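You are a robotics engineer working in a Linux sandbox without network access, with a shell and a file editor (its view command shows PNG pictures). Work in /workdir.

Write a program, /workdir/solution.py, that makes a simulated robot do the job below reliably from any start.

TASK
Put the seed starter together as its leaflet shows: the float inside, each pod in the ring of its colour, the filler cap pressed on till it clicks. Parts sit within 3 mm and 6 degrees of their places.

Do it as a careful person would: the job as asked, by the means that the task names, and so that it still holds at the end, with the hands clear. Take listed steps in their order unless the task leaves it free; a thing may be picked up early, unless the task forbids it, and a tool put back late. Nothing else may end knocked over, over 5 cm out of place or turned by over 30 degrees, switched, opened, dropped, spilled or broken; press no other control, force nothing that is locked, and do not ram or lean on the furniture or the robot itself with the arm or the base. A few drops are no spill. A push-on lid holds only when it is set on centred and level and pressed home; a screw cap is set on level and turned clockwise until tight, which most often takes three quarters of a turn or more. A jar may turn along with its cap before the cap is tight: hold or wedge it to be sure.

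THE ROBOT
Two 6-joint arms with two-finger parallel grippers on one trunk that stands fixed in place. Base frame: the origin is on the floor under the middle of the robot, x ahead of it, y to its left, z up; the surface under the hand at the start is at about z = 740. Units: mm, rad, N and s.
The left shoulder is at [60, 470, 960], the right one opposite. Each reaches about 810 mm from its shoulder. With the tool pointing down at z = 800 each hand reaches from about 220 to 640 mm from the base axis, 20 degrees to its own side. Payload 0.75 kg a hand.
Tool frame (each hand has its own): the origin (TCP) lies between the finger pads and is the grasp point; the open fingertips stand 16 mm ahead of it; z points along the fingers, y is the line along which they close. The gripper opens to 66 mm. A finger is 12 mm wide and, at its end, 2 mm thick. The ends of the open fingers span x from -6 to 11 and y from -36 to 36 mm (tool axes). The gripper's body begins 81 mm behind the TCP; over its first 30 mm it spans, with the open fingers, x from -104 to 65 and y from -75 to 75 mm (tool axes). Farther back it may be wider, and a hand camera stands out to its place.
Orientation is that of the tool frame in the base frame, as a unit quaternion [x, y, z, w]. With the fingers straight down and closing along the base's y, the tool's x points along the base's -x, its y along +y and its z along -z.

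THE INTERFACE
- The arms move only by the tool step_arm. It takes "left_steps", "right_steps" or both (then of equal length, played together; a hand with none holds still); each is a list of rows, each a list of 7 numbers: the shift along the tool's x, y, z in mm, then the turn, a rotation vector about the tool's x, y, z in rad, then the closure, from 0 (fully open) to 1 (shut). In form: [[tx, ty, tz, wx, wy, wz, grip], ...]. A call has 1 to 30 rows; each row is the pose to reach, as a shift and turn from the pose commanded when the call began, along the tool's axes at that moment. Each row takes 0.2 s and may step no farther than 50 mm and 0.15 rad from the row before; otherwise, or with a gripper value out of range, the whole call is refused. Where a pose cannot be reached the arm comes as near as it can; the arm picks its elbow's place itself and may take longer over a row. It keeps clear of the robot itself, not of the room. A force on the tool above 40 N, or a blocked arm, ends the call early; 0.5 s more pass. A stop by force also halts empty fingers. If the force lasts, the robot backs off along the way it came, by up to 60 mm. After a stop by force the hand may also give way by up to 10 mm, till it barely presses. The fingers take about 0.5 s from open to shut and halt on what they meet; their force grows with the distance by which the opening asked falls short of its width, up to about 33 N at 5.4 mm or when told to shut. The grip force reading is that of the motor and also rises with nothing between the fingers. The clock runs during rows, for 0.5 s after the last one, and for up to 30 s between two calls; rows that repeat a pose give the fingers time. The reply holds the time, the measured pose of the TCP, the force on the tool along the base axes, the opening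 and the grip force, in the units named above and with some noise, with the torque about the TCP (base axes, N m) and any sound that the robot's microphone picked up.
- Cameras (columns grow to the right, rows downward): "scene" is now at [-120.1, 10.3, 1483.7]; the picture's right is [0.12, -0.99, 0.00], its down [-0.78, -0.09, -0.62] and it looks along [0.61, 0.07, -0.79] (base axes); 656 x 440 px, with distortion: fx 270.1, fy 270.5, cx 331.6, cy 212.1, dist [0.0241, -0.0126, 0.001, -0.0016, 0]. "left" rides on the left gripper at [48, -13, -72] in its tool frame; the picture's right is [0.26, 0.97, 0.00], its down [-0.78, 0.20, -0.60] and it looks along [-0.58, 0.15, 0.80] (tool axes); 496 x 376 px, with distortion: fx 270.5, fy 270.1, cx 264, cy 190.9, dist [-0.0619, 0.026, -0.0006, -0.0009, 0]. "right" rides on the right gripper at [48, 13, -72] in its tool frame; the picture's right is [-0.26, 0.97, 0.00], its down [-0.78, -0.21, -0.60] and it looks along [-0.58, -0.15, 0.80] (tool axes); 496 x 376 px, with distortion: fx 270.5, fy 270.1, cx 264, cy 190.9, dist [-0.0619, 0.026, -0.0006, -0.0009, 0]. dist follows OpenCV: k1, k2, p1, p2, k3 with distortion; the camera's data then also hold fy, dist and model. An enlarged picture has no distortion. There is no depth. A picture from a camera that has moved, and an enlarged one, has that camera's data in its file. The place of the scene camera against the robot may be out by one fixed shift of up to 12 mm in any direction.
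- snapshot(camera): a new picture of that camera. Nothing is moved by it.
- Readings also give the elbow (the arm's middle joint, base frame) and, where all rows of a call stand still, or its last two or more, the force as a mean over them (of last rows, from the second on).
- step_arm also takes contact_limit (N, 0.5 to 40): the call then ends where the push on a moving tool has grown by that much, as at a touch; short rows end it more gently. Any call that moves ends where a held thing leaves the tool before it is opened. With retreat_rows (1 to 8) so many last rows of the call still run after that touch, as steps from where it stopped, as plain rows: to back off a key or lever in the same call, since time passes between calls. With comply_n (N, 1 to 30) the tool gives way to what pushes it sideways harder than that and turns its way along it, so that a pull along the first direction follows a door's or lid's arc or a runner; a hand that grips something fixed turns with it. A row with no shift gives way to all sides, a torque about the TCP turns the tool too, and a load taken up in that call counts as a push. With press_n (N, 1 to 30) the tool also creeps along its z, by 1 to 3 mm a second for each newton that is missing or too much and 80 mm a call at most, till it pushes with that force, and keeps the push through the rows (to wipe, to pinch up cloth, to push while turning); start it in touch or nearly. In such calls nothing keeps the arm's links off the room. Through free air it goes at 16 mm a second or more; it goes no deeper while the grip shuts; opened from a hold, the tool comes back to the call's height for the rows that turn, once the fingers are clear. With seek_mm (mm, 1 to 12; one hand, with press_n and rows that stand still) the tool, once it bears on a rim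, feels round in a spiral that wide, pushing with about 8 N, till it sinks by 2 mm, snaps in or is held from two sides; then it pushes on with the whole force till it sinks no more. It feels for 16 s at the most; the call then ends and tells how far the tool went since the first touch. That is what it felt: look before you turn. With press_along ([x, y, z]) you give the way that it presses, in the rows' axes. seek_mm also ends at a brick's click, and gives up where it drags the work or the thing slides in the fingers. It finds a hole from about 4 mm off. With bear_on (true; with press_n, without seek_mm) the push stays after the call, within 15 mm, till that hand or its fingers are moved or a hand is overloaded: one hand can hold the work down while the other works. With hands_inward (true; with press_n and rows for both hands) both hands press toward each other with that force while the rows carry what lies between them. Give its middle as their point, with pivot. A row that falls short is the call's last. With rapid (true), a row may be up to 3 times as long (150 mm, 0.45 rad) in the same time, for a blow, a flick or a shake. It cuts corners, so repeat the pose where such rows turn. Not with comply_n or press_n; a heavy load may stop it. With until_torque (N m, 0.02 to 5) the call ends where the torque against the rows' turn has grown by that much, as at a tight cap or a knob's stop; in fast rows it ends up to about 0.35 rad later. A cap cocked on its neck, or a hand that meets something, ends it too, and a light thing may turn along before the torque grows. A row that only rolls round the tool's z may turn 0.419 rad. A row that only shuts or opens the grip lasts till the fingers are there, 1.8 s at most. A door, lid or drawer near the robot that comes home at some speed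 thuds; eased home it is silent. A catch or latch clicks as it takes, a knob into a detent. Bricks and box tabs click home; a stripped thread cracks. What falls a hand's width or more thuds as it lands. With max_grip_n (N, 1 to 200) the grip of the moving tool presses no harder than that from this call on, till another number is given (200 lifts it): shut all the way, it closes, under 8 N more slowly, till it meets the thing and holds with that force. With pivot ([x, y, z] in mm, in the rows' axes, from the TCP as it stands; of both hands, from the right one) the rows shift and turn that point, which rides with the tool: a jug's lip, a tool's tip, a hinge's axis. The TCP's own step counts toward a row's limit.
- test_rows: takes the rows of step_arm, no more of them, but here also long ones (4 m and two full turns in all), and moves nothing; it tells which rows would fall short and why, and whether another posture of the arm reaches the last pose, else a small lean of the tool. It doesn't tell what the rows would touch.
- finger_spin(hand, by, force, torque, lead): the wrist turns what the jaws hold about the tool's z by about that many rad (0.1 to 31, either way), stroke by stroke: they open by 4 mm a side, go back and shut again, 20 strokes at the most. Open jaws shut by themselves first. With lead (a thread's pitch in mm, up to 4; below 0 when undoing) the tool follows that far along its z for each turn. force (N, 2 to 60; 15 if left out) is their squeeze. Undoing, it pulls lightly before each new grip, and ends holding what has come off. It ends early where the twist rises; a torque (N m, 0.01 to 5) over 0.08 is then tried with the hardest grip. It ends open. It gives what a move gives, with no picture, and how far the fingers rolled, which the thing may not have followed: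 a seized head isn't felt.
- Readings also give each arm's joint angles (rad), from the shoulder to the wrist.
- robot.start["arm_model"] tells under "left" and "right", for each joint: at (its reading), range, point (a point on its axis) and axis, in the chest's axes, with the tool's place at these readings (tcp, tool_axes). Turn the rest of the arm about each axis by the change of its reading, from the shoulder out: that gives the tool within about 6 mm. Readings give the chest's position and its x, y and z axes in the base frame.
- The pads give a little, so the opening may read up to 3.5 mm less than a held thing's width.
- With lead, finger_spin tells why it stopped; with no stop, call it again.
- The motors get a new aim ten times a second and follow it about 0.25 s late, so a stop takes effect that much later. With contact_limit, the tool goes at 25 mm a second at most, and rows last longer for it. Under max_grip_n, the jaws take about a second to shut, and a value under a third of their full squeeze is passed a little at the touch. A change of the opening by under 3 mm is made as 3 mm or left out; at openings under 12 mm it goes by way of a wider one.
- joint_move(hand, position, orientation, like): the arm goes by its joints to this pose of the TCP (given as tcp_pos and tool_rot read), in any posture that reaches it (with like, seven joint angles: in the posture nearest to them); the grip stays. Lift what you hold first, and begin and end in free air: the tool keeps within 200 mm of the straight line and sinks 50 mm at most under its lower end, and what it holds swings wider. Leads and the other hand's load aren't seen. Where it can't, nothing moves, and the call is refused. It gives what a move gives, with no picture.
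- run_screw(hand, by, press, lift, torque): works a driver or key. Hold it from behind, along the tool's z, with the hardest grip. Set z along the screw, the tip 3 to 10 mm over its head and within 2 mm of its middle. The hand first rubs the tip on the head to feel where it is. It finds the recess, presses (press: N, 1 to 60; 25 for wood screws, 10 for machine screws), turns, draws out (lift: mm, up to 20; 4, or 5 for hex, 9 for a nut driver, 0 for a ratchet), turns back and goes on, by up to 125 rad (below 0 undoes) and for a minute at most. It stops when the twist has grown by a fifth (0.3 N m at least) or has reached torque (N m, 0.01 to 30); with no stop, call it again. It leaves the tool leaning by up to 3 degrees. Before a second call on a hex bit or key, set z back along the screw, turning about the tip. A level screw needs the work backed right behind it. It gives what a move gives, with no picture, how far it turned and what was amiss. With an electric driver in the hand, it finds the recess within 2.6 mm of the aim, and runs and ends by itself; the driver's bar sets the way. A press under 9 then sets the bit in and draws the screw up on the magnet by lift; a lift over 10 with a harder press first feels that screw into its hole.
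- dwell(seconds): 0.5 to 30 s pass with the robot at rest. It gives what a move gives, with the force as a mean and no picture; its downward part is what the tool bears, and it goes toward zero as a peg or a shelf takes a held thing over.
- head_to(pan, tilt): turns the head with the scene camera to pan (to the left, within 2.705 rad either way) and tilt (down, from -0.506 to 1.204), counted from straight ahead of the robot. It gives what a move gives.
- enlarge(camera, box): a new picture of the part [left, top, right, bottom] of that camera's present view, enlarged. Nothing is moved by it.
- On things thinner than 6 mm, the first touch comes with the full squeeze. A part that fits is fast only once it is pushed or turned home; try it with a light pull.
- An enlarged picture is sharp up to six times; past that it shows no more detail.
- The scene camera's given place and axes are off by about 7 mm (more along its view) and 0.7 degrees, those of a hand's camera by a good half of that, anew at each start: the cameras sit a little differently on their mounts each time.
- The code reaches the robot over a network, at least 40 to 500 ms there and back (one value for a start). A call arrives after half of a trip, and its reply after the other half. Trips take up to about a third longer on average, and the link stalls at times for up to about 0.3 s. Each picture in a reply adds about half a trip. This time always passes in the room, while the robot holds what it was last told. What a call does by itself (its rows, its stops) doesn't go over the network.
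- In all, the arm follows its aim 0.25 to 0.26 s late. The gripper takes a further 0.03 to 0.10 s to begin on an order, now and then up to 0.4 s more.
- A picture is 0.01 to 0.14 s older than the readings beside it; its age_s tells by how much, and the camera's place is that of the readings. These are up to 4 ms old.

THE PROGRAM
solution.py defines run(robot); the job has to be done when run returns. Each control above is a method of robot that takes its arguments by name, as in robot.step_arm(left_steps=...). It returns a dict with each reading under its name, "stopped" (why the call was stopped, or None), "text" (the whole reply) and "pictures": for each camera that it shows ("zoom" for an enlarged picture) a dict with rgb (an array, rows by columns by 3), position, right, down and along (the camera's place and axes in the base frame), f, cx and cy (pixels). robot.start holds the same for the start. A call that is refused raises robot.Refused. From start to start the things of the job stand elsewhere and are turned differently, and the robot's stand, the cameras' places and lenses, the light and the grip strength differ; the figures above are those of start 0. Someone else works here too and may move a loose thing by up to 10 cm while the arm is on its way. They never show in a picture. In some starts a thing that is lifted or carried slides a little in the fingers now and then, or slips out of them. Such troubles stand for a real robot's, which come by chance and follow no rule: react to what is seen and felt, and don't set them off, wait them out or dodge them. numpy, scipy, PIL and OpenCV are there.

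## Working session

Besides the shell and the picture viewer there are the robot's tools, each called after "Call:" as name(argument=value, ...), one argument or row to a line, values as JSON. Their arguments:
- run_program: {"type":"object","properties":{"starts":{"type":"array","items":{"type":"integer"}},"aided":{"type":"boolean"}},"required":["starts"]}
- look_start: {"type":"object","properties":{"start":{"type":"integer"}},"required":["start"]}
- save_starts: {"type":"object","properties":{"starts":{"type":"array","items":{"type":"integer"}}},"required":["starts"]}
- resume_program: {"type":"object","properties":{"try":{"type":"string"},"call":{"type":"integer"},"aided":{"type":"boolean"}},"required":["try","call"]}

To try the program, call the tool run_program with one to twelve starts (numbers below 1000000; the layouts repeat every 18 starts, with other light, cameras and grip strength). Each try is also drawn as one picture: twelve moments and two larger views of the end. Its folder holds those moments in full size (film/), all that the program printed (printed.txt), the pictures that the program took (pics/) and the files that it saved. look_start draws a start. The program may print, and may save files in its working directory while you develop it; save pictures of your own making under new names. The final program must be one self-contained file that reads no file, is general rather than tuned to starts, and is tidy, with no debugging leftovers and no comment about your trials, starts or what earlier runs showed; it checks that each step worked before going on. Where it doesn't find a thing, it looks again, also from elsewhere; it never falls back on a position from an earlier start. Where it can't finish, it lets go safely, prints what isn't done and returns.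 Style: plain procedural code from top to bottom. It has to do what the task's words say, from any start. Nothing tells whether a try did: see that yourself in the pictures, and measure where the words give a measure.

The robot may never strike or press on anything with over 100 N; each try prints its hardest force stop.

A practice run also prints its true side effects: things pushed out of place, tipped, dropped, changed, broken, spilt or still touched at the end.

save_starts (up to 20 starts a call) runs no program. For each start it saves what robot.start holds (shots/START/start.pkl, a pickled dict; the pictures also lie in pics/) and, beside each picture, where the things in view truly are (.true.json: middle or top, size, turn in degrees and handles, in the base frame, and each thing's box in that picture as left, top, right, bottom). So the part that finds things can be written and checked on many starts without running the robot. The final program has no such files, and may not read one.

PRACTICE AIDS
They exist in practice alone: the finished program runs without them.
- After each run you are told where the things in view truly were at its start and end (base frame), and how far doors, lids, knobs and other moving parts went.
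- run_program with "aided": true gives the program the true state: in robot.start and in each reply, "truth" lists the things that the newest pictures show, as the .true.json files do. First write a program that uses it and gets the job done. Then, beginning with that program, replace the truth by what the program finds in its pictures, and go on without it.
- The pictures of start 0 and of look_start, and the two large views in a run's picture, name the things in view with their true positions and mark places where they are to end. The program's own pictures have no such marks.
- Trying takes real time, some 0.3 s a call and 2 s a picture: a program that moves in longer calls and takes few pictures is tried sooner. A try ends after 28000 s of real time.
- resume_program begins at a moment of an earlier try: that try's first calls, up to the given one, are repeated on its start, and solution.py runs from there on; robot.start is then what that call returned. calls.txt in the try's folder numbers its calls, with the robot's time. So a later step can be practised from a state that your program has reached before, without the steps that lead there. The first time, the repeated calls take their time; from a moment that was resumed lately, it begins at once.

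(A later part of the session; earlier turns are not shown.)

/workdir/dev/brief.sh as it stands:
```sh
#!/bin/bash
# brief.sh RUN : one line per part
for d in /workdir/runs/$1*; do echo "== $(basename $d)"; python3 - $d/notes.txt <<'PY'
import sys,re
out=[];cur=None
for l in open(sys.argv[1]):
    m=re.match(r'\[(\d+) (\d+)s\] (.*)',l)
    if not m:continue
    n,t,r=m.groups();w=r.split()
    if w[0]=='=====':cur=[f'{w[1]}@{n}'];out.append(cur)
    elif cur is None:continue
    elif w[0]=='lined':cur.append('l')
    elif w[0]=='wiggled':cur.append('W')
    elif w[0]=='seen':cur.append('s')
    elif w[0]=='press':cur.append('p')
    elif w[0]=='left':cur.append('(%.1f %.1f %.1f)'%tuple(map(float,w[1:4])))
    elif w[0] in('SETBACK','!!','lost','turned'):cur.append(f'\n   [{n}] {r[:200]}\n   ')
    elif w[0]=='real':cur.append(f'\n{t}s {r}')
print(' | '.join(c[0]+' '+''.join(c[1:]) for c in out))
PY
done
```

```bash
cd /workdir; for s in 40 41 45; do echo == $s; grep -n -i "post\|tray" runs/023_start$s/notes.txt | head -24 | cut -c1-220; done
```

```text
== 40
9:[20 12s] found tray [570.2 -6.2 740.0] [-0.0 0.0 1.0] 3.41 0.77 59 0.49 False
10:[20 12s] found post [634.2 284.5 750.1] [0.3 1.0 0.0] 164.58 0.70 77 0.51 True
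56:[54 90s] lost tray 0.06
57:[54 90s] lost post 0.57
58:[54 90s] found tray [284.8 -3.6 740.6] [-0.0 -0.0 1.0] 2.57 0.87 120 0.56 False
59:[54 90s] found post [619.8 289.4 767.7] [0.3 1.0 0.0] 88.59 0.71 74 0.53 True
607:[578 743s] ===== post
608:[579 743s] attitude post [619.6 288.4 767.7] [0.2 1.0 0.1] 0.73 235
609:[579 743s] SETBACK no post can be taken to its place
611:[585 743s] ===== post
612:[586 743s] attitude post [619.6 288.6 767.6] [0.2 1.0 0.1] 0.77 227
613:[586 743s] SETBACK no post can be taken to its place
615:[592 743s] ===== post
616:[593 743s] attitude post [619.2 288.6 768.1] [0.2 1.0 0.1] 0.77 229
617:[593 743s] SETBACK no post can be taken to its place
619:[599 743s] ===== post
620:[600 743s] attitude post [619.2 288.4 768.1] [0.3 1.0 0.0] 0.75 229
621:[600 743s] SETBACK no post can be taken to its place
623:[606 743s] ===== post
624:[607 743s] attitude post [619.3 288.3 767.9] [0.3 1.0 0.1] 0.73 228
625:[607 743s] SETBACK no post can be taken to its place
627:[613 743s] ===== post
628:[614 743s] attitude post [619.4 288.3 767.8] [0.3 1.0 0.1] 0.76 229
629:[614 743s] SETBACK no post can be taken to its place
== 41
9:[20 14s] found tray [578.1 40.7 740.3] [0.0 0.0 1.0] 10.10 0.81 54 0.52 False
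10:[20 14s] found post [648.0 388.4 759.5] [0.4 -0.9 -0.0] 22.70 0.75 87 0.56 True
55:[53 94s] lost tray 0.04
56:[53 94s] found tray [288.5 -3.6 740.5] [-0.0 -0.0 1.0] 1.77 0.87 121 0.59 False
593:[574 836s] ===== post
594:[575 836s] attitude post [645.5 387.5 761.4] [0.4 -0.9 0.0] 0.78 255
595:[575 836s] plan post [645.5 387.5 761.4] [504.5 451.9 751.0] 0.80 left 6 110.00
596:[575 836s] plan post [504.5 451.9 751.0] [423.3 21.5 778.6] 4.56 left 5 50.00
599:[577 845s] attitude post [652.7 401.4 758.4] [0.4 -0.9 -0.0] 0.88 162
600:[577 845s] look_at post [0.1 0.0 -0.4 -0.1 -0.1 -0.0] [9.7 9.1 -6.2 -2.2 8.4 0.2] ((0.90 143) (0.96 299))
602:[579 848s] attitude post [654.2 399.9 753.3] [0.4 -0.9 -0.0] 0.87 169
603:[579 848s] look_at post [-0.1 0.2 0.0 0.0 -0.1 -0.0] [-0.9 3.4 -2.4 -1.0 0.9 -0.1] ((0.90 149) (0.92 245))
610:[587 854s] ===== post
611:[588 854s] attitude post [648.5 389.5 756.8] [0.3 -0.9 0.0] 0.76 253
612:[588 854s] SETBACK no post can be taken to its place
615:[595 865s] ===== post
616:[596 865s] attitude post [646.1 388.8 758.9] [0.3 -0.9 0.0] 0.75 254
617:[596 865s] SETBACK no post can be taken to its place
620:[603 875s] ===== post
621:[604 875s] attitude post [644.8 388.5 760.1] [0.3 -0.9 0.0] 0.77 253
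622:[604 875s] SETBACK no post can be taken to its place
625:[611 885s] ===== post
626:[612 885s] attitude post [644.1 388.3 760.7] [0.3 -0.9 0.0] 0.76 255
627:[612 885s] SETBACK no post can be taken to its place
== 45
9:[20 15s] found tray [591.4 24.9 740.0] [-0.0 -0.0 1.0] -0.14 0.81 67 0.58 False
10:[20 15s] found post [627.8 282.9 748.1] [0.1 1.0 -0.0] 100.15 0.70 77 0.52 True
44:[42 83s] lost tray 0.60
45:[42 83s] found tray [620.8 -302.0 740.4] [0.0 0.0 1.0] -1.51 0.96 82 0.65 False
647:[632 972s] ===== post
648:[633 972s] attitude post [632.0 284.9 749.7] [0.1 1.0 -0.2] 0.48 48
649:[633 972s] SETBACK no post can be taken to its place
651:[639 972s] ===== post
652:[640 972s] attitude post [628.0 282.4 748.0] [0.1 1.0 -0.0] 0.61 6
653:[640 972s] SETBACK no post can be taken to its place
655:[646 972s] ===== post
656:[647 972s] attitude post [627.8 282.5 748.0] [0.1 1.0 -0.0] 0.57 7
657:[647 972s] SETBACK no post can be taken to its place
659:[653 972s] ===== post
660:[654 972s] attitude post [628.3 281.4 747.9] [0.1 1.0 -0.0] 0.73 8
661:[654 972s] SETBACK no post can be taken to its place
663:[660 972s] ===== post
664:[661 972s] attitude post [628.0 288.6 748.7] [0.1 1.0 -0.1] 0.44 54
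665:[661 972s] SETBACK no post can be taken to its place
667:[667 972s] ===== post
668:[668 972s] attitude post [628.0 282.1 747.9] [0.1 1.0 -0.0] 0.57 7
669:[668 972s] SETBACK no post can be taken to its place
671:[674 972s] ===== post
672:[675 972s] attitude post [625.6 281.4 746.8] [-0.0 1.0 -0.0] 0.42 100
```

```bash
cd /workdir; dev/brief.sh 023_start43 | cut -c1-400 | head -50; grep -n "SETBACK" runs/023_start43/notes.txt | head -5
```

```text
== 023_start43
float@20  | float@59  | float@81 ls(1.5 0.2 0.2) | deck@115 lls(0.6 0.1 0.5) | cap@154 lWsp
   [185] !! step_arm None (heard: snap)
   p(0.4 -0.1 0.4) | pod@196 ls(0.5 -0.4 1.0) | pod@227 ls(0.1 -1.2 0.4) | pod@258 ls(1.0 -0.9 0.6) | pod@296 ls(0.4 -0.8 0.4) | pod@327 ls(1.1 -0.7 0.4) | pod@360 ls(0.1 -1.4 0.8) | dome@391 ls(1.4 -1.1 2.6) | dome@425 ls(1.5 0.0 2.7) | dome@459 llsss
   [495] SETBACK the dome does not go home
    | dome@503 llWllWl
   [537] !! step_arm None (right hand out of reach, approached as far as the arm can: row 7 (row 7: the arm can't take that pose from this posture; short by 4.0 mm and 0.017 rad))
   
   [539] !! step_arm None (right hand out of reach, approached as far as the arm can: row 1 (row 1: the arm can't take that pose from this posture; short by 8.0 mm and 0.035 rad))
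   lllWllWl
   [582] !! step_arm None (right hand out of reach, approached as far as the arm can: row 3 (row 3: the arm can't take that pose from this posture; short by 8.0 mm and 0.035 rad))
   
   [583] !! step_arm None (right hand out of reach, approached as far as the arm can: row 1 (row 1: the arm can't take that pose from this posture; short by 21.0 mm and 0.105 rad))
   
   [586] !! step_arm None (right hand out of reach, approached as far as the arm can: row 4 (row 4: the arm can't take that pose from this posture; short by 3.0 mm and 0.087 rad))
   
   [588] SETBACK the tank is not where it was
    | dome@596 
   [611] lost dome 0.05
    | dome@611 llWlWlWlWlWlW
   [692] SETBACK the dome does not go in
    | dome@700 llWlWlWlWlWllW
   [773] SETBACK the dome does not go in
    | dome@781  | dome@797 
   [813] SETBACK the right hand is held up by something
    | dome@820 lWllWllllWllllWllWllW
   [973] SETBACK the dome does not go in
    | dome@981 llWlls(1.5 0.7 0.8) | dome@1029 
   [1038] !! step_arm stopped in row 2 (right hand): the force on the tool passed its limit at 54 N (the readings are from after the stop); the commanded pose is now the measured one (stopped in row 2 (right ha
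   
   [1038] SETBACK the right arm was stopped: stopped in row 2 (right hand): the force on the tool passed its limit at 54 N (the readings are from after the stop); the commanded pose is now the measured one
   
   [1046] lost dome 0.01
    | dome@1046 
   [1055] !! step_arm stopped in row 1 (right hand): the force on the tool passed its limit at 56 N (the readings are from after the stop); the commanded pose is now the measured one (stopped in row 1 (right ha
   
   [1055] SETBACK the right arm was stopped: stopped in row 1 (right hand): the force on the tool passed its limit at 56 N (the readings are from after the stop); the commanded pose is now the measured one
    | dome@1063 
   [1067] SETBACK the dome is not where it was
   
   [1074] lost dome 0.03
    | dome@1074 lll
   [1126] SETBACK the tank is not where it was
    | dome@1134 llsss(2.6 -0.3 1.6) | dome@1172 lWsss
   [1208] SETBACK the dome does not go home
    | dome@1216 llWllllll
   [1265] SETBACK the dome cannot be lined up with its seat
    | dome@1273  | dome@1287 llls(3.9 -0.5 1.8)
   [1334] SETBACK the dome does not sit right
    | dome@1341 lllllllWsss
530:[495 637s] SETBACK the dome does not go home
650:[588 752s] SETBACK the tank is not where it was
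769:[692 925s] SETBACK the dome does not go in
865:[773 1051s] SETBACK the dome does not go in
903:[813 1105s] SETBACK the right hand is held up by something
```

View /workdir/runs/023_start43/film.png

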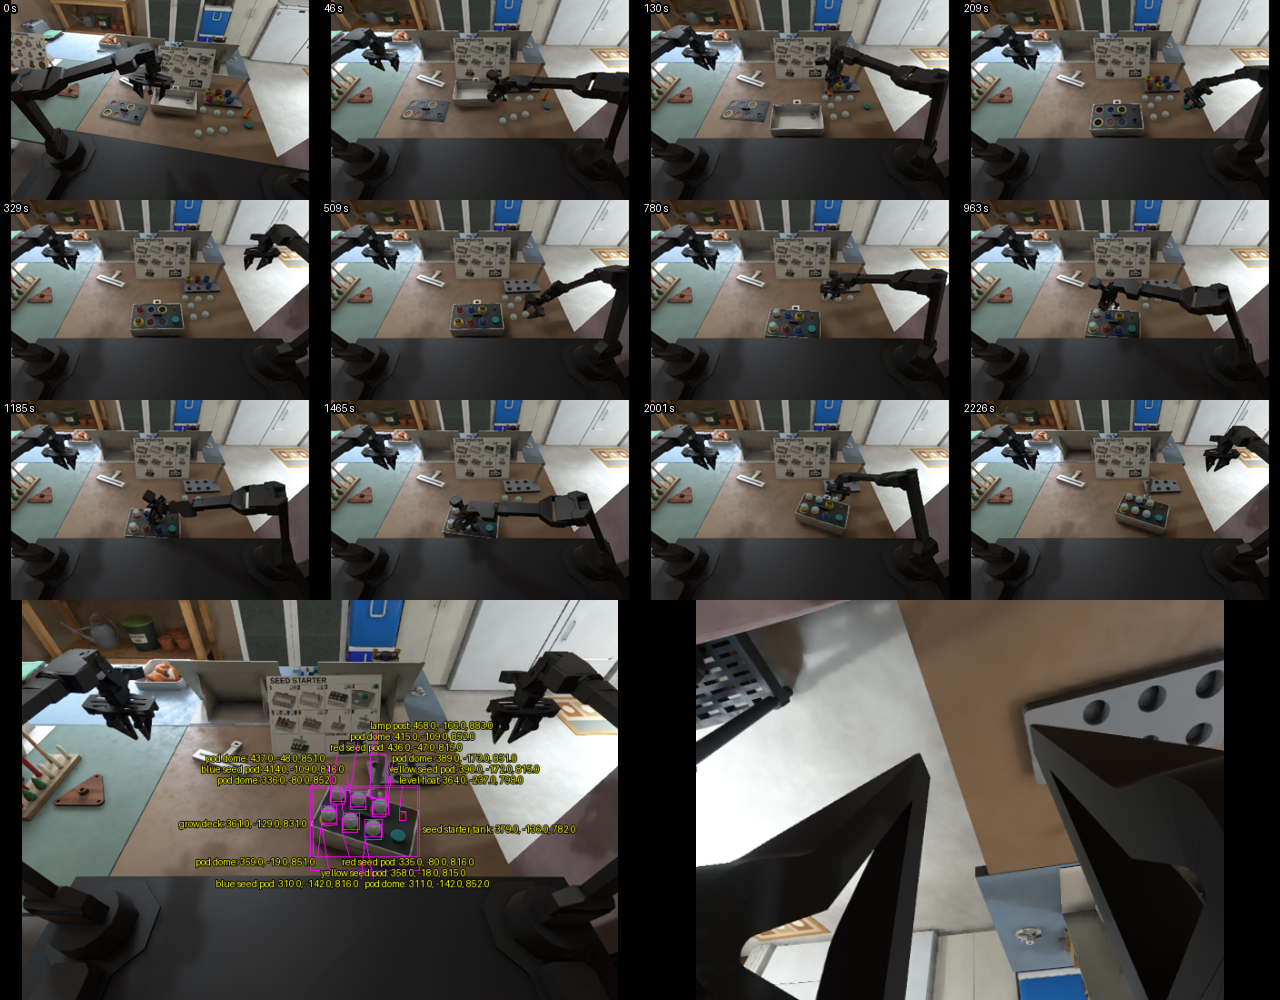

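```bash
cd /workdir; sed -n 440,652p runs/023_start43/notes.txt | grep -v "  settle" | cut -c1-250 | head -150
```

```text
[418 533s] left 1.35 -1.09 2.57 [-0.7 -1.2 -1.1 0.9 -2.4 0.2]
[418 533s] travel right [475.0 -471.2 1045.7] height 901.08 spare 0 (28 185)
[425 540s] state 425
[425 540s] ===== dome
[425 540s] plan dome [354.8 -204.7 739.9] [274.1 122.4 835.0] 6.94 right 0 30.00
[425 540s] travel right [366.4 -235.8 814.9] height 814.92 spare 0 (188 36)
[427 548s] locate 1 [2.3 0.6] [-0.6 0.3 0.1 -0.1 -0.4 -0.1] 0.80 570
[427 548s] look_at dome [0.1 0.1 -0.1 0.0 -0.0 0.0] [0.2 -0.1 0.1 0.1 -0.1 -0.0] ((0.96 141) (0.73 406))
[429 550s] locate 1 [1.9 0.6] [0.4 0.1 0.1 -0.0 0.1 0.2] 0.91 335
[429 550s] look_at dome [-0.0 -0.1 0.1 -0.1 0.1 0.1] [0.0 -0.2 0.2 -0.1 -0.1 -0.0] ((0.97 174) (0.80 155))
[432 553s] locate 1 [1.7 0.5] [-0.1 -0.2 -0.3 0.1 -0.0 -0.0] 0.92 274
[432 553s] look_at dome [0.3 -0.0 -0.2 -0.0 0.1 0.2] [0.4 -0.1 -0.1 -0.2 -0.0 -0.0] ((0.97 207) (0.83 69))
[433 555s] shut dome 41.20 7.20
[435 557s] travel right [273.0 119.6 900.0] height 918.51 spare 0 (36 25)
[438 563s] locate 1 [2.2 0.6] [-0.3 -0.4 0.3 0.2 -0.1 -0.0] 0.88 343
[438 563s]   slides (122)
[438 563s] observe [0.3 0.3 -0.2 0.0 0.1 0.1] [0.0 0.0 -0.0 -0.0 -0.0 0.0] [0.5 0.2 -0.0 -0.1 0.3 -0.0] ((0.86 122) (0.00 0) (0.94 71) (0.84 335) (0.64 138) (0.92 267) (0.95 82) (0.99 10))
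[443 567s] locate 1 [1.8 0.6] [0.4 0.2 0.3 0.1 0.1 -0.3] 0.80 264
[443 567s]   slides (124)
[443 567s] observe [0.1 -0.0 -0.0 0.1 0.0 0.0] [-0.1 -0.0 0.0 -0.0 0.2 -0.0] [0.0 -0.3 -0.0 0.2 0.0 -0.0] ((0.89 128) (0.00 0) (0.84 61) (0.85 310) (0.63 127) (0.91 220) (0.97 29) (0.00 0))
[443 567s] lined [-0.6 0.1 1.8 0.2 -0.3 0.0]
[444 569s] enter (0.50 1.23 0.30) [1.8 0.6 4.8]
[445 570s] down (0.57 0.73 0.56) [-3.1 -8.6 5.3]
[446 570s] assembly [0.7 -0.2 0.0 -0.0 0.0 -0.1] 0.78 0.84 1.08 False
[447 570s] locate 1 [1.2 0.4] [-1.0 0.1 -0.2 -0.4 -0.3 0.5] 0.77 244
[447 570s]   slides (108)
[447 570s] observe [0.1 -0.0 -0.2 -0.1 0.0 0.3] [-0.0 -0.0 -0.0 -0.0 0.1 -0.0] [-0.9 0.4 0.1 -0.3 -0.3 0.0] ((0.82 119) (0.00 0) (0.70 45) (0.81 286) (0.69 137) (0.95 181) (0.76 25) (0.00 0))
[447 570s] seen 0.98 -0.02 1.21
[452 575s] locate 1 [2.2 0.6] [0.2 -0.6 0.8 0.1 0.1 -0.5] 0.84 525
[452 575s] observe [0.1 0.1 -0.0 0.0 0.1 -0.1] [0.4 1.4 -0.2 1.3 -1.7 0.0] [1.3 0.6 -0.0 -0.1 0.6 -0.0] ((0.75 104) (0.66 39) (0.92 147) (0.82 329) (0.70 189) (0.94 204) (0.62 15) (0.87 13))
[452 575s] left 1.52 0.02 2.71 [-1.3 0.7 0.0 1.4 -2.3 0.1]
[452 575s] travel right [474.6 -470.8 1046.6] height 897.80 spare 0 (27 186)
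[459 581s] state 459
[459 581s] ===== dome
[459 581s] plan dome [441.4 -199.4 740.5] [360.4 56.9 835.3] 7.98 right 0 25.00
[459 581s] travel right [446.4 -226.6 818.1] height 818.08 spare 0 (186 36)
[461 588s] locate 8 [2.3 0.6] [-0.6 0.3 0.6 -0.1 -0.5 -0.2] 0.71 578
[461 588s] look_at dome [0.1 -0.2 -0.0 -0.0 -0.0 0.0] [0.2 -0.5 -0.4 0.1 -0.0 -0.0] ((0.94 138) (0.61 401))
[463 592s] locate 8 [1.9 0.6] [0.2 -0.5 -0.6 -0.1 0.3 0.1] 0.74 421
[463 592s] look_at dome [0.1 -0.1 0.2 -0.1 0.1 0.2] [0.1 -0.2 0.4 -0.0 -0.1 -0.0] ((0.98 176) (0.62 228))
[465 595s] locate 1 [1.6 0.5] [0.0 -0.3 0.0 0.1 -0.0 0.2] 0.77 354
[465 595s] look_at dome [-0.2 -0.1 0.0 0.1 -0.1 -0.0] [-0.2 -0.1 -0.0 -0.1 0.0 -0.0] ((0.94 209) (0.64 132))
[466 598s] shut dome 42.40 8.50
[468 600s] travel right [359.6 56.1 902.5] height 918.29 spare 0 (33 25)
[471 605s] locate 8 [2.2 0.6] [0.5 -1.4 -1.3 0.7 -0.1 0.2] 0.71 414
[471 605s]   slides (139)
[471 605s] observe [-0.4 0.9 0.5 -0.6 0.0 -0.2] [0.0 -0.0 -0.0 -0.2 -0.1 0.0] [-0.3 1.3 -0.4 -0.4 -0.1 -0.0] ((0.95 162) (0.00 0) (0.81 137) (0.93 530) (0.55 88) (0.79 622) (0.98 79) (0.96 45))
[478 612s] locate 8 [1.9 0.6] [-0.9 0.4 0.8 0.2 0.0 0.2] 0.72 395
[478 612s]   slides (128)
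[478 612s] observe [0.1 0.0 0.1 -0.2 0.1 0.0] [0.0 -0.0 -0.0 -0.0 -0.1 0.0] [-0.1 -0.0 -0.0 0.0 -0.1 0.0] ((0.86 138) (0.00 0) (0.71 120) (0.87 572) (0.69 123) (0.81 605) (0.97 28) (0.86 6))
[478 612s] lined [1.3 -0.8 -0.2 -0.3 -0.3 -0.1]
[485 618s] locate 8 [0.9 0.3] [0.7 0.0 -0.4 0.3 -0.3 0.0] 0.73 395
[485 618s]   slides (131)
[485 618s] observe [0.0 0.0 0.1 -0.3 0.2 -0.1] [-0.0 -0.0 0.0 0.0 -0.0 -0.0] [-0.0 0.0 -0.0 0.1 0.0 0.0] ((0.90 147) (0.00 0) (0.70 120) (0.88 571) (0.72 123) (0.80 600) (0.93 28) (0.84 7))
[485 618s] lined [-0.9 0.3 0.2 -0.3 0.0 0.0]
[486 622s] enter (1.09 -2.00 0.08) [0.6 1.2 3.5]
[487 623s] down (2.56 -4.47 0.97) [-3.8 -6.7 2.3]
[488 623s] assembly [-3.2 -4.1 -0.0 -0.0 -0.0 -1.1] 0.21 0.75 4.14 True
[489 623s] locate 8 [1.5 0.5] [-0.5 -0.1 -0.1 0.2 -0.3 0.4] 0.65 340
[489 623s]   slides (33 66 27)
[489 623s] observe [0.3 -0.2 0.1 -0.3 0.2 -0.4] [0.1 -0.0 -0.0 -0.0 -0.1 0.0] [-0.3 0.1 0.0 -0.0 -0.2 0.0] ((0.85 89) (0.00 0) (0.61 92) (0.90 550) (0.73 116) (0.83 621) (0.81 29) (0.00 0))
[489 623s] seen 1.64 4.22 11.99
[490 631s] down (0.42 3.80 0.68) [-4.1 -8.3 10.6]
[492 631s] locate 8 [2.2 0.6] [0.7 -0.5 0.4 -0.0 0.4 0.5] 0.72 269
[492 631s]   slides (84)
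[492 631s] observe [-0.3 -0.2 0.1 0.1 -0.2 -0.0] [-0.6 -0.7 1.1 1.0 -0.8 0.0] [1.0 0.1 0.2 -0.3 0.4 -0.0] ((0.78 67) (0.00 0) (0.71 93) (0.88 502) (0.60 116) (0.86 595) (0.91 30) (0.00 0))
[492 631s] seen 3.00 6.88 2.81
[493 637s] down (1.04 6.88 0.73) [-5.2 -10.1 11.2]
[494 637s] assembly [0.2 0.2 0.0 -0.1 0.0 0.0] 0.77 0.82 1.06 False
[495 637s] locate 4 [1.4 0.5] [-0.6 -0.7 0.2 0.4 -0.4 -0.3] 0.75 272
[495 637s]   slides (82)
[495 637s] observe [0.5 0.8 -0.2 -0.2 0.2 0.1] [-0.0 -0.0 0.1 0.0 -0.1 0.0] [-0.0 -0.2 0.0 0.1 0.0 -0.0] ((0.77 63) (0.00 0) (0.56 80) (0.86 511) (0.56 99) (0.85 611) (0.94 32) (0.00 0))
[495 637s] seen 2.07 6.74 0.83
[495 637s] SETBACK the dome does not go home
[496 640s] travel right [474.7 -471.4 1046.0] height 878.99 spare -2.34 (8 178)
[503 645s] state 503
[503 645s] ===== dome
[503 645s] travel right [358.4 53.0 891.0] height 891.02 spare -1.05 (178 18)
[506 652s] locate 1 [2.1 0.6] [-0.2 -0.4 0.2 0.4 -0.1 0.3] 0.91 453
[506 652s]   slides (95)
[506 652s] observe [-0.3 0.6 0.0 -0.2 -0.1 -0.3] [-0.1 -0.0 0.1 0.1 0.2 -0.0] [-0.1 0.7 -0.3 0.0 0.1 -0.0] ((0.82 70) (0.00 0) (0.80 181) (0.93 478) (0.81 141) (0.86 656) (0.96 92) (0.92 23))
[512 657s] locate 1 [1.9 0.6] [0.4 -0.1 -0.5 -0.3 -0.1 -0.1] 0.83 286
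[512 657s]   slides (90)
[512 657s] observe [0.1 -0.0 -0.0 0.1 0.0 0.0] [0.2 0.2 -0.2 -0.1 0.0 0.0] [0.3 -0.7 0.1 0.2 0.2 -0.0] ((0.80 63) (0.00 0) (0.65 104) (0.87 515) (0.76 108) (0.89 626) (0.87 36) (0.00 0))
[512 657s] lined [-1.7 -1.4 2.9 0.1 0.7 0.4]
[515 658s] locate 1 [1.0 0.4] [-0.1 0.2 -0.4 -0.1 0.2 -0.1] 0.88 364
[515 658s]   slides (69 54 53)
[515 658s] observe [-0.1 -0.1 0.1 0.0 -0.0 -0.0] [0.1 0.1 -0.2 -0.2 0.3 -0.0] [0.0 -0.1 -0.1 0.2 -0.1 0.0] ((0.67 54) (0.00 0) (0.68 115) (0.88 521) (0.79 130) (0.86 622) (1.00 72) (0.00 0))
[515 658s] lined [0.0 -1.3 -0.2 1.2 -1.0 0.5]
[516 661s] enter (1.77 6.14 0.80) [-1.5 -1.9 11.8]
[517 665s] wiggled (1.15 6.40 0.54) [-4.4 -8.0 7.8]
[523 669s] locate 1 [1.0 0.4] [-0.1 -0.2 0.1 0.5 0.2 0.2] 0.89 385
[523 669s]   slides (20 56 58 36 33)
[523 669s] observe [-0.1 0.2 0.1 -0.2 -0.0 -0.1] [-0.2 -0.1 0.1 -0.1 0.2 -0.1] [-0.2 0.8 -0.1 -0.0 -0.0 0.0] ((0.78 69) (0.00 0) (0.81 141) (0.86 509) (0.79 137) (0.88 635) (0.98 88) (0.00 0))
[523 669s] lined [2.0 2.6 -5.4 4.0 -2.4 0.5]
[527 673s] locate 1 [1.8 0.6] [0.1 0.1 0.2 -0.2 -0.2 -0.1] 0.84 295
[527 673s]   slides (83)
[527 673s] observe [-0.1 -0.1 0.1 0.0 -0.1 0.0] [-0.4 -0.2 0.0 -0.3 0.4 -0.1] [0.1 -0.1 0.0 0.0 0.1 -0.0] ((0.76 67) (0.00 0) (0.69 106) (0.91 517) (0.75 115) (0.84 585) (0.87 32) (0.00 0))
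[527 673s] lined [0.3 0.0 2.5 1.0 -0.3 0.1]
[528 675s] enter (3.62 9.39 1.22) [-2.3 -5.2 11.4]
[529 679s] wiggled (0.54 9.51 0.28) [-3.6 -7.2 7.6]
[536 684s] locate 1 [1.0 0.3] [0.3 0.4 0.3 -0.4 0.6 -0.1] 0.86 350
[536 684s]   slides (11 49 47 42 33)
[536 684s] observe [-0.2 -0.3 -0.3 0.3 -0.4 0.1] [-0.1 -0.1 -0.1 -0.4 0.1 0.0] [-0.8 -0.0 -0.1 0.1 -0.2 0.0] ((0.80 62) (0.00 0) (0.72 124) (0.87 496) (0.79 118) (0.86 595) (0.97 103) (0.00 0))
[536 684s] lined [-1.5 -1.2 -0.0 10.6 -7.3 0.2]
[537 687s] !! step_arm None (right hand out of reach, approached as far as the arm can: row 7 (row 7: the arm can't take that pose from this posture; short by 4.0 mm and 0.017 rad))
[539 688s] !! step_arm None (right hand out of reach, approached as far as the arm can: row 1 (row 1: the arm can't take that pose from this posture; short by 8.0 mm and 0.035 rad))
[544 692s] locate 1 [2.3 0.6] [-0.0 -0.5 -0.8 -0.2 -0.2 0.2] 0.76 346
[544 692s]   slides (71)
[544 692s] observe [-0.1 -0.1 0.2 0.0 0.1 -0.1] [-0.2 -0.6 0.2 0.0 -0.1 0.1] [0.1 0.0 -0.0 0.2 0.2 -0.0] ((0.72 49) (0.00 0) (0.58 107) (0.88 474) (0.55 96) (0.85 524) (1.00 113) (0.00 0))
[544 692s] lined [1.9 3.2 -1.5 2.3 -0.4 -0.2]
[549 695s] locate 8 [1.1 0.4] [-0.6 -0.5 0.4 -0.2 0.2 -0.4] 0.70 321
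[549 695s]   slides (58 62 79)
[549 695s] observe [0.6 0.1 -0.2 0.2 0.2 0.1] [0.1 0.1 -0.0 0.1 0.1 -0.0] [0.3 -1.2 0.1 0.1 -0.0 -0.0] ((0.92 89) (0.00 0) (0.46 86) (0.87 472) (0.51 79) (0.82 512) (0.95 119) (0.00 0))
[549 695s] lined [-3.1 -5.8 1.3 6.5 -5.1 0.9]
[555 703s] assembly [-0.7 -0.5 -0.0 0.0 -0.0 -0.1] 0.73 0.79 1.09 False
[556 703s] locate 8 [1.9 0.6] [0.4 1.1 0.4 -0.3 0.1 0.8] 0.72 407
[556 703s]   slides (99)
[556 703s] observe [-0.6 -0.4 0.0 0.3 0.0 0.2] [-0.0 -0.0 0.0 0.0 0.0 -0.0] [0.3 -0.8 -0.1 0.4 0.2 -0.0] ((0.95 93) (0.00 0) (0.38 69) (0.88 470) (0.58 126) (0.81 476) (1.00 133) (0.00 0))
[556 703s] lined [0.4 -1.0 -0.4 2.4 -0.8 -1.5]
[557 708s] enter (5.90 6.64 0.74) [-0.4 1.0 4.2]
[558 712s] wiggled (2.87 5.15 2.27) [-3.0 -5.7 5.3]
[566 719s] assembly [-0.3 -0.5 0.0 0.1 -0.0 0.2] 0.76 0.81 1.07 False
[567 719s] locate 8 [1.1 0.4] [1.1 -0.2 -0.2 -0.0 0.4 -0.7] 0.59 305
[567 719s]   slides (95)
[567 719s] observe [-0.4 -0.4 0.0 0.2 -0.3 0.3] [0.1 0.0 -0.0 0.0 -0.1 0.0] [1.1 0.3 0.2 -0.1 0.5 0.0] ((0.94 93) (0.00 0) (0.40 66) (0.82 454) (0.56 120) (0.81 506) (0.24 27) (0.00 0))
[567 719s] lined [1.7 -1.0 -0.6 -0.7 1.4 -1.6]
[571 723s] locate 8 [1.2 0.4] [-0.2 0.1 0.0 -0.2 -0.1 0.0] 0.60 300
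[571 723s]   slides (93)
[571 723s] observe [-0.0 -0.0 -0.1 0.1 -0.1 0.1] [0.2 0.3 0.1 0.5 -0.1 0.0] [1.0 0.1 -0.2 -0.2 0.7 0.0] ((0.95 95) (0.11 1) (0.32 55) (0.86 476) (0.53 112) (0.81 509) (0.31 35) (1.00 5))
[571 723s] lined [0.6 0.1 -0.4 -2.0 1.4 -0.3]
[572 727s] enter (7.27 9.03 0.39) [-3.1 -4.4 3.6]
[573 732s] wiggled (2.31 5.73 2.08) [-3.0 -3.3 3.7]
[581 738s] locate 2 [1.9 0.6] [-1.1 -1.0 -0.8 0.1 0.1 -0.4] 0.75 339
[581 738s]   slides (70)
[581 738s] observe [0.3 0.1 -0.3 0.1 0.0 0.1] [-0.0 -0.0 -0.0 -0.2 0.1 -0.0] [-1.6 -0.4 -0.1 0.0 -0.9 -0.0] ((0.86 83) (0.00 0) (0.52 75) (0.93 514) (0.69 140) (0.83 578) (0.99 99) (0.85 6))
[581 738s] lined [0.5 3.0 1.7 6.6 -5.7 0.2]
[582 740s] !! step_arm None (right hand out of reach, approached as far as the arm can: row 3 (row 3: the arm can't take that pose from this posture; short by 8.0 mm and 0.035 rad))
[583 741s] !! step_arm None (right hand out of reach, approached as far as the arm can: row 1 (row 1: the arm can't take that pose from this posture; short by 21.0 mm and 0.105 rad))
[586 747s] !! step_arm None (right hand out of reach, approached as far as the arm can: row 4 (row 4: the arm can't take that pose from this posture; short by 3.0 mm and 0.087 rad))
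[588 752s] assembly [-4.0 1.3 -0.0 -0.0 0.0 0.9] 0.12 0.14 1.28 False
[588 752s] SETBACK the tank is not where it was
[589 755s] travel right [474.1 -471.8 1044.9] height 942.00 spare 0 (28 171)
[596 761s] assembly [-6.0 -1.2 -0.0 0.0 -0.0 -0.1] 0.08 0.14 1.96 True
```

```bash
cd /workdir; cat dev/show.py; python3 dev/show.py 023_start43 470 477 484 488 491 505
```

```text
# show.py run call [call...]  (call = one less than the number in the notes)
exec(open('/workdir/dev/lib.py').read())
run=sys.argv[1];ims=[];raw='raw' in sys.argv
for c in [a for a in sys.argv[2:] if a!='raw']:
    v,items=kept(run,int(c));im=draw(v,[] if raw else items,scale=2)
    im=cv2.resize(im,(800,int(800*im.shape[0]/im.shape[1])),interpolation=cv2.INTER_AREA)
    cv2.putText(im,c,(5,25),0,0.8,(0,255,255),2);ims.append(im)
sheet(ims,2 if len(ims)<5 else 3,width=1800)
```

View /workdir/pics/a.png

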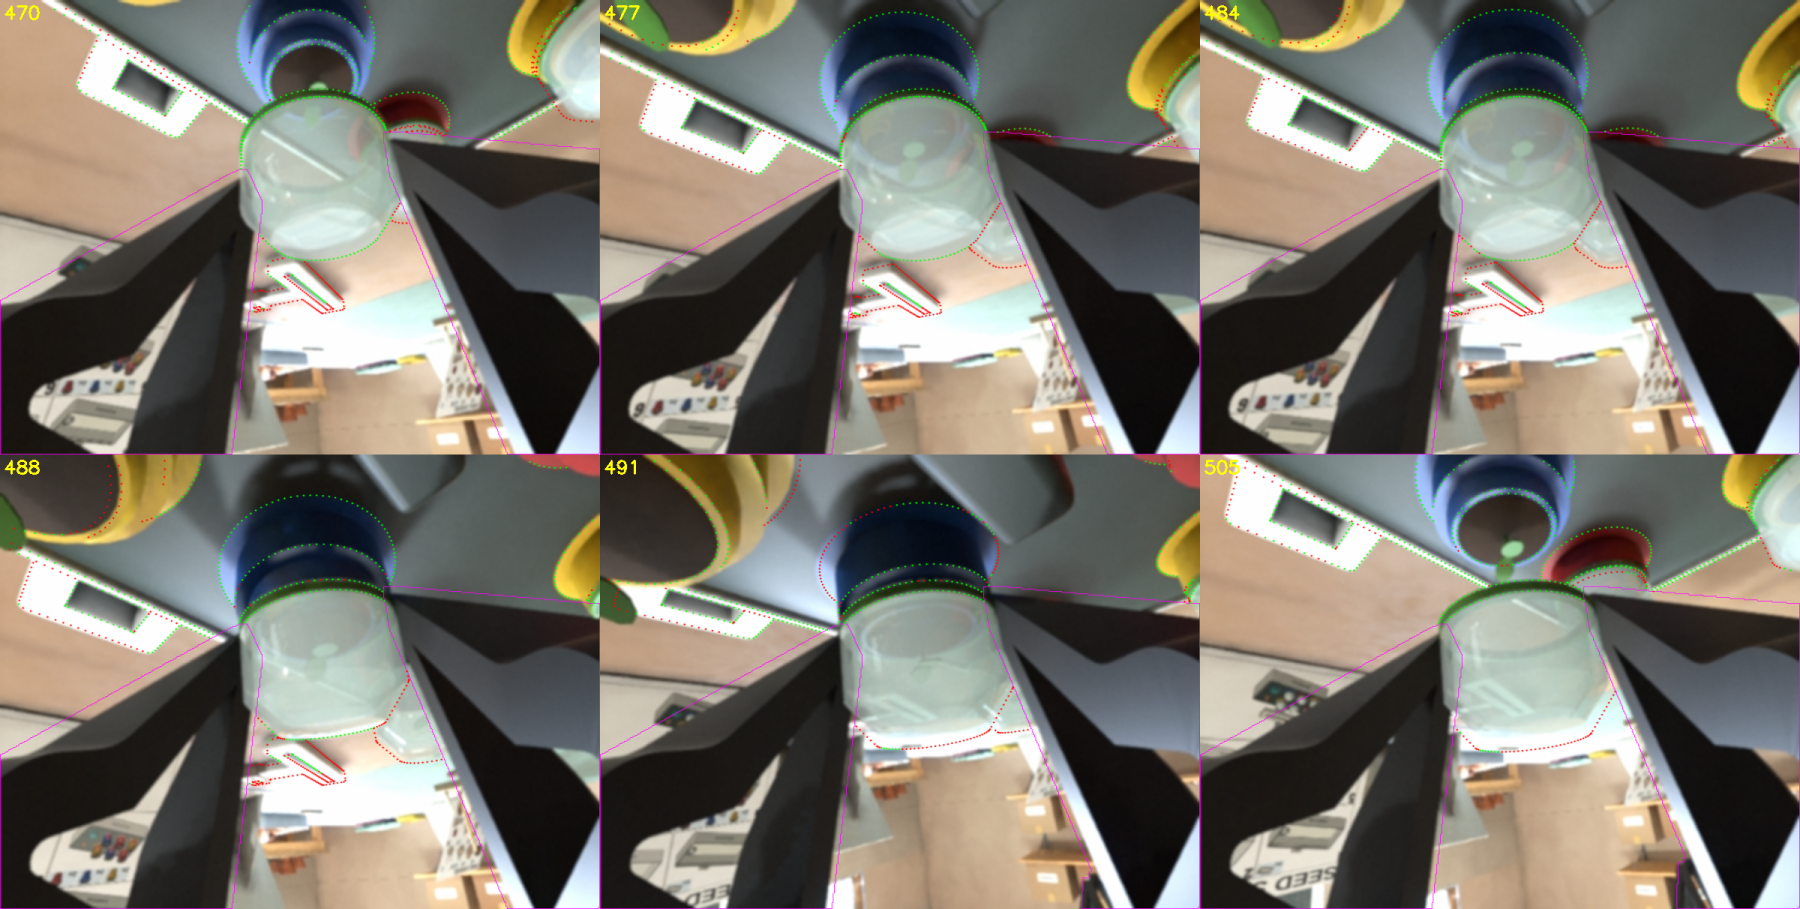

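```bash
cd /workdir; awk -F'[][ ]' '$2>=586' runs/023_start43/notes.txt | grep -E "assembly|found|lost|plan|SETBACK|=====|attitude|shut|travel" | grep -v "False$" | cut -c1-200 | head -120
```

```text
[588 752s] SETBACK the tank is not where it was
[589 755s] travel right [474.1 -471.8 1044.9] height 942.00 spare 0 (28 171)
[596 761s] assembly [-6.0 -1.2 -0.0 0.0 -0.0 -0.1] 0.08 0.14 1.96 True
[596 761s] ===== dome
[596 761s] travel right [435.4 -200.0 799.1] height 799.06 spare 0 (186 30)
[604 789s] travel right [474.8 -470.3 1045.8] height 910.12 spare 0 (62 185)
[611 792s] lost dome 0.05
[611 792s] ===== dome
[611 792s] plan dome [512.1 -345.4 740.1] [318.1 72.1 835.9] 8.16 right 0 25.00
[611 792s] travel right [507.5 -372.1 817.9] height 817.89 spare 0 (200 36)
[623 814s] shut dome 42.00 8.50
[625 815s] travel right [317.3 69.5 900.5] height 886.41 spare -2.50 (42 25)
[692 925s] SETBACK the dome does not go in
[693 926s] travel right [475.0 -470.5 1045.7] height 983.12 spare 0 (92 174)
[700 932s] ===== dome
[700 932s] travel right [317.5 71.8 899.7] height 899.70 spare 0 (184 25)
[773 1051s] SETBACK the dome does not go in
[774 1053s] travel right [475.2 -470.4 1044.8] height 966.28 spare 0 (76 173)
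[781 1058s] ===== dome
[781 1058s] travel right [499.8 -342.5 792.0] height 792.01 spare 0 (182 30)
[790 1075s] travel right [474.7 -470.3 1046.1] height 838.51 spare 0 (39 186)
[797 1080s] ===== dome
[797 1080s] plan dome [494.4 -317.4 748.5] [318.3 73.7 834.1] 7.99 right 0 25.00
[797 1080s] travel right [491.6 -347.2 825.2] height 825.23 spare 0 (195 36)
[813 1105s] SETBACK the right hand is held up by something
[813 1105s] travel right [469.1 -470.2 1051.2] height 772.99 spare -2.03 (-7 192)
[820 1110s] ===== dome
[820 1110s] plan dome [509.3 -321.1 746.0] [318.3 73.7 834.1] 8.12 right 0 25.00
[820 1110s] travel right [507.5 -350.4 822.9] height 822.94 spare 0 (202 36)
[841 1142s] shut dome 40.00 8.70
[843 1143s] travel right [323.7 82.8 905.7] height 911.36 spare 0 (28 25)
[973 1307s] SETBACK the dome does not go in
[974 1309s] travel right [474.6 -470.0 1045.3] height 928.98 spare 0 (41 186)
[981 1314s] ===== dome
[981 1314s] travel right [321.5 80.1 898.2] height 898.23 spare 0 (192 25)
[1022 1364s] travel right [474.5 -470.9 1046.8] height 922.65 spare 0 (24 186)
[1029 1371s] ===== dome
[1029 1371s] plan dome [442.6 -168.2 740.0] [234.2 76.1 834.5] 8.34 right 0 20.00
[1029 1371s] travel right [422.7 -160.9 819.9] height 819.87 spare 0 (194 33)
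[1038 1387s] SETBACK the right arm was stopped: stopped in row 2 (right hand): the force on the tool passed its limit at 54 N (the readings are from after the stop); the commanded pose is now the meas
[1039 1388s] travel right [474.2 -470.3 1045.9] height 790.32 spare 0 (10 185)
[1046 1392s] lost dome 0.01
[1046 1392s] ===== dome
[1046 1392s] plan dome [421.7 -202.5 740.0] [234.2 76.1 834.5] 8.33 right 0 20.00
[1046 1392s] travel right [425.5 -223.5 819.8] height 819.84 spare 0 (177 36)
[1055 1410s] SETBACK the right arm was stopped: stopped in row 1 (right hand): the force on the tool passed its limit at 56 N (the readings are from after the stop); the commanded pose is now the meas
[1056 1411s] travel right [474.6 -472.4 1041.5] height 760.34 spare 0 (-1 185)
[1063 1415s] ===== dome
[1063 1415s] plan dome [425.4 -199.8 735.1] [234.2 76.1 834.6] 7.48 right 0 15.00
[1063 1415s] travel right [410.2 -194.5 816.4] height 816.41 spare 0 (168 36)
[1067 1424s] SETBACK the dome is not where it was
[1067 1424s] travel right [475.1 -470.5 1043.7] height 785.88 spare -2.62 (10 184)
[1074 1429s] lost dome 0.03
[1074 1429s] ===== dome
[1074 1429s] plan dome [444.4 -170.6 740.0] [234.2 76.1 834.6] 8.34 right 0 20.00
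[1074 1429s] travel right [424.4 -163.3 819.9] height 819.87 spare 0 (182 33)
[1089 1450s] shut dome 41.60 5.30
[1091 1452s] travel right [234.2 76.4 903.7] height 940.74 spare 0 (23 25)
[1102 1468s] assembly [10.4 11.8 -0.0 -0.0 -0.0 -3.7] 0.14 0.54 6.55 True
[1110 1477s] assembly [8.4 11.8 -0.0 -0.0 -0.0 -2.7] 0.14 0.43 5.18 True
[1118 1486s] assembly [7.3 14.5 0.0 0.0 0.0 -1.2] 0.16 0.36 3.30 True
[1126 1495s] assembly [0.9 7.4 -0.0 0.0 0.0 -0.4] 0.20 0.27 1.70 True
[1126 1495s] SETBACK the tank is not where it was
[1127 1497s] travel right [459.4 -466.6 1046.1] height 862.72 spare 0 (-9 192)
[1134 1503s] assembly [7.3 3.7 0.0 -0.0 -0.0 -0.3] 0.04 0.07 1.84 True
[1134 1503s] ===== dome
[1134 1503s] travel right [377.6 -10.2 899.1] height 899.10 spare 0 (179 25)
[1155 1533s] assembly [-3.1 -4.4 0.0 -0.1 0.0 1.1] 0.25 0.83 4.04 True
[1158 1539s] assembly [-2.4 -6.9 0.0 -0.0 0.0 0.9] 0.22 0.81 4.77 True
[1164 1548s] assembly [-4.6 -7.3 0.0 -0.0 0.0 1.6] 0.22 0.81 4.49 True
[1165 1548s] travel right [473.9 -470.5 1046.1] height 896.65 spare 0 (16 186)
[1172 1556s] ===== dome
[1172 1556s] plan dome [501.3 -259.6 739.7] [428.3 -117.4 835.4] 9.25 right 0 5.00
[1172 1556s] travel right [503.6 -262.2 822.7] height 822.73 spare 0 (166 37)
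[1184 1575s] shut dome 42.40 8.80
[1186 1577s] travel right [430.5 -116.4 903.5] height 914.78 spare 0 (29 25)
[1201 1602s] assembly [-3.1 -1.1 0.0 -0.0 0.0 -1.3] 0.33 0.66 2.15 True
[1204 1610s] assembly [-1.0 -4.4 -0.0 -0.0 0.0 0.4] 0.35 0.76 2.42 True
[1208 1616s] SETBACK the dome does not go home
[1209 1619s] travel right [473.9 -470.6 1045.9] height 874.67 spare 0 (6 182)
[1216 1622s] assembly [4.4 -16.2 0.0 0.0 -0.0 -0.4] 0.08 0.67 15.55 True
[1216 1622s] ===== dome
[1216 1622s] travel right [435.2 -137.3 889.9] height 889.86 spare 0 (172 19)
[1240 1653s] assembly [-3.4 -3.5 -0.0 0.0 -0.0 -0.7] 0.20 0.65 4.03 True
[1246 1658s] assembly [-3.6 -4.1 -0.0 -0.0 0.0 -0.9] 0.22 0.77 4.16 True
[1252 1663s] assembly [-4.0 -3.9 -0.0 0.0 -0.0 -1.2] 0.21 0.75 4.19 True
[1259 1670s] assembly [-3.4 -2.6 0.0 -0.0 -0.0 -1.1] 0.25 0.75 3.41 True
[1264 1674s] assembly [-3.6 -2.1 -0.0 -0.0 0.0 -0.8] 0.23 0.68 3.19 True
[1265 1674s] SETBACK the dome cannot be lined up with its seat
[1266 1678s] travel right [474.2 -470.2 1045.9] height 877.78 spare 0 (8 181)
[1273 1681s] ===== dome
[1273 1681s] travel right [502.9 -260.6 785.4] height 785.42 spare 0 (173 25)
[1280 1702s] travel right [470.9 -461.3 1048.3] height 815.24 spare 0 (14 189)
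[1287 1705s] ===== dome
[1287 1705s] plan dome [500.3 -266.5 750.2] [408.1 -156.3 835.3] 8.01 right 0 20.00
[1287 1705s] travel right [491.5 -279.1 831.4] height 831.39 spare 0 (183 36)
[1297 1727s] shut dome 43.20 9.00
[1299 1729s] travel right [408.2 -155.7 901.4] height 923.20 spare 0 (36 25)
[1334 1766s] SETBACK the dome does not sit right
[1334 1766s] travel right [473.6 -470.2 1046.6] height 915.68 spare 0 (34 186)
[1341 1772s] ===== dome
[1341 1772s] plan dome [404.4 -160.7 835.7] [407.5 -158.4 836.2] 9.60 right 0 0.00
[1341 1772s] travel right [405.6 -160.1 918.8] height 918.80 spare 0 (181 37)
[1352 1789s] shut dome 42.00 7.90
[1354 1791s] travel right [411.5 -156.6 902.6] height 891.35 spare 0 (14 25)
[1404 1841s] assembly [-1.6 -2.2 -0.0 0.0 0.0 -0.5] 0.33 0.58 1.91 True
[1411 1854s] SETBACK the dome does not go home
[1412 1857s] travel right [472.8 -469.7 1046.9] height 880.36 spare 0 (7 178)
[1419 1860s] ===== dome
[1419 1860s] travel right [399.2 -163.8 892.0] height 892.03 spare 0 (180 18)
[1434 1881s] assembly [-1.2 -1.7 -0.0 0.0 0.0 0.2] 0.40 0.73 1.97 True
[1463 1914s] assembly [-2.3 -3.2 -0.1 -0.0 0.0 -0.7] 0.28 0.75 3.00 True
[1501 1961s] SETBACK the dome does not go in
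[1502 1963s] travel right [472.0 -470.2 1047.9] height 890.65 spare 0 (16 179)
[1509 1966s] assembly [2.5 2.2 -0.0 -0.0 0.0 0.4] 0.29 0.88 3.51 True
[1509 1966s] ===== dome
[1509 1966s] travel right [499.3 -240.5 787.3] height 787.26 spare 0 (180 19)
[1515 1987s] travel right [473.7 -470.1 1046.4] height 808.77 spare 0 (17 186)
[1522 1990s] lost dome 0.32
[1522 1990s] ===== dome
```

```bash
cd /workdir; python3 dev/show.py 023_start43 511 514 522 644 651 660 2>&1 | tail -3; awk -F'[][ ]' '$2>=611 && $2<=692' runs/023_start43/notes.txt | grep -v "  settle" | cut -c1-220 | head -50
```

```text
            ~~~~^^^^^^^^^^^^
  File "<string>", line 89, in kept
IndexError: list index out of range
[611 792s] assembly [-0.0 0.0 -0.0 -0.0 -0.0 -0.0] 0.63 0.63 1.00 False
[611 792s] lost dome 0.05
[611 792s] found dome [442.6 -168.2 740.0] [0.0 -0.0 1.0] -0.00 1.00 39 0.69 False
[611 792s] state 611
[611 792s] ===== dome
[611 792s] plan dome [512.1 -345.4 740.1] [318.1 72.1 835.9] 8.16 right 0 25.00
[611 792s] travel right [507.5 -372.1 817.9] height 817.89 spare 0 (200 36)
[613 800s] locate 1 [2.3 0.6] [-0.2 -0.5 0.2 0.0 -0.0 -0.1] 0.75 266
[613 800s] look_at dome [-0.0 0.1 -0.0 0.0 -0.1 -0.0] [-0.4 -0.7 0.4 -0.0 0.0 0.0] ((0.89 25) (0.76 241))
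[615 802s] locate 8 [2.0 0.6] [0.1 -0.3 0.2 0.0 -0.3 -0.1] 0.73 298
[615 802s] look_at dome [0.1 0.3 -0.1 -0.0 0.0 0.0] [0.2 0.3 0.2 -0.1 0.1 -0.0] ((0.93 51) (0.70 244))
[619 807s] locate 8 [1.7 0.5] [-0.2 0.1 -0.2 0.2 -0.4 0.2] 0.61 262
[619 807s] look_at dome [0.4 0.1 -0.4 0.2 -0.0 0.2] [0.4 0.1 -0.6 -0.1 -0.0 -0.0] ((0.95 57) (0.56 199))
[622 810s] locate 8 [2.2 0.6] [0.3 -0.0 -0.3 0.3 -0.7 0.9] 0.70 381
[622 810s] look_at dome [1.7 0.5 -0.7 0.1 0.2 0.2] [1.8 0.8 -1.0 0.4 -0.0 0.0] ((0.96 207) (0.57 177))
[623 814s] shut dome 42.00 8.50
[625 815s] travel right [317.3 69.5 900.5] height 886.41 spare -2.50 (42 25)
[627 820s] assembly [0.0 0.1 -0.1 -0.0 -0.0 0.0] 0.69 0.68 1.00 False
[628 820s] locate 1 [2.2 0.6] [2.1 2.7 -2.1 0.6 0.2 -0.2] 0.78 206
[628 820s]   slides (131)
[628 820s] observe [0.1 0.6 -0.9 -0.2 -0.2 0.2] [0.0 -0.0 -0.0 -0.1 -0.1 -0.0] [-0.9 3.1 -0.2 -0.7 -0.3 0.0] ((0.84 118) (0.00 0) (0.98 111) (0.81 470) (0.55 67) (0.80 706) (0.00 0) (0.93 77))
[633 828s] assembly [0.1 -0.1 -0.2 -0.0 0.0 -0.0] 0.76 0.77 1.01 False
[634 828s] locate 8 [2.2 0.6] [-2.5 -3.2 3.5 -0.8 0.8 0.4] 0.70 335
[634 828s]   slides (127)
[634 828s] observe [-0.1 -0.0 -0.1 0.2 -0.4 -0.3] [-0.0 0.0 -0.0 0.1 0.1 -0.0] [0.1 0.1 -0.0 0.1 0.1 -0.0] ((0.89 130) (0.00 0) (0.73 121) (0.67 431) (0.72 137) (0.83 621) (0.93 26) (1.00 5))
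[634 828s] lined [2.9 3.9 -2.7 0.9 -0.7 2.1]
[641 836s] assembly [0.1 0.0 -0.2 -0.0 -0.0 0.0] 0.78 0.78 1.01 False
[642 836s] locate 8 [1.3 0.4] [0.3 -0.3 0.2 -0.3 0.5 0.3] 0.73 325
[642 836s]   slides (123)
[642 836s] observe [-0.1 -0.1 -0.1 0.4 -0.4 -0.2] [-0.0 0.0 -0.0 0.0 0.1 -0.0] [-0.1 -0.4 0.0 0.1 -0.0 -0.0] ((0.87 128) (0.00 0) (0.71 118) (0.67 429) (0.80 135) (0.84 626) (0.93 28) (0.00 0))
[642 836s] lined [-0.3 -0.3 1.2 0.4 -0.3 0.6]
[643 841s] enter (26.96 37.80 5.27) [0.4 1.8 2.2]
[644 845s] wiggled (22.26 72.06 4.49) [-2.3 -5.6 -0.4]
[650 852s] assembly [0.0 0.0 -0.2 0.0 -0.0 0.0] 0.78 0.77 0.99 False
[651 852s] locate 6 [1.1 0.4] [-0.1 0.1 -0.1 0.3 -0.2 -0.2] 0.76 349
[651 852s]   slides (124)
[651 852s] observe [0.1 0.1 -0.2 -0.1 -0.1 0.1] [0.0 0.0 -0.0 0.0 0.0 -0.0] [-0.1 -0.0 0.1 -0.0 0.0 0.0] ((0.87 128) (0.00 0) (0.71 122) (0.67 420) (0.81 137) (0.85 624) (0.93 28) (0.00 0))
[651 852s] lined [-0.6 0.4 0.1 -0.9 1.2 0.9]
[652 856s] enter (28.81 44.40 5.31) [-4.3 -8.9 -0.3]
[653 860s] wiggled (21.44 77.21 4.07) [-4.8 -9.1 -0.4]
[659 867s] assembly [0.1 0.0 -0.2 0.0 -0.0 0.0] 0.77 0.78 1.00 False
[660 867s] locate 8 [1.1 0.4] [0.0 0.9 0.0 -0.3 0.5 0.3] 0.74 317
[660 867s]   slides (125)
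[660 867s] observe [-0.1 0.0 -0.0 0.1 -0.4 -0.3] [-0.0 0.0 -0.0 0.0 -0.0 0.0] [-0.0 0.0 0.0 -0.0 -0.0 0.0] ((0.88 129) (0.00 0) (0.65 109) (0.66 423) (0.79 129) (0.86 634) (0.93 28) (0.00 0))
[660 867s] lined [-0.2 -0.5 2.1 0.3 0.5 0.7]
[661 871s] enter (22.92 34.20 4.83) [-1.2 -5.0 1.3]
[662 876s] wiggled (22.98 69.18 4.19) [-4.8 -9.1 -1.6]
[668 882s] assembly [0.1 0.0 -0.1 0.0 -0.0 0.0] 0.77 0.78 1.00 False
[669 882s] locate 8 [1.1 0.4] [0.6 -0.9 -0.4 -0.2 0.4 0.2] 0.73 332
[669 882s]   slides (126)
```

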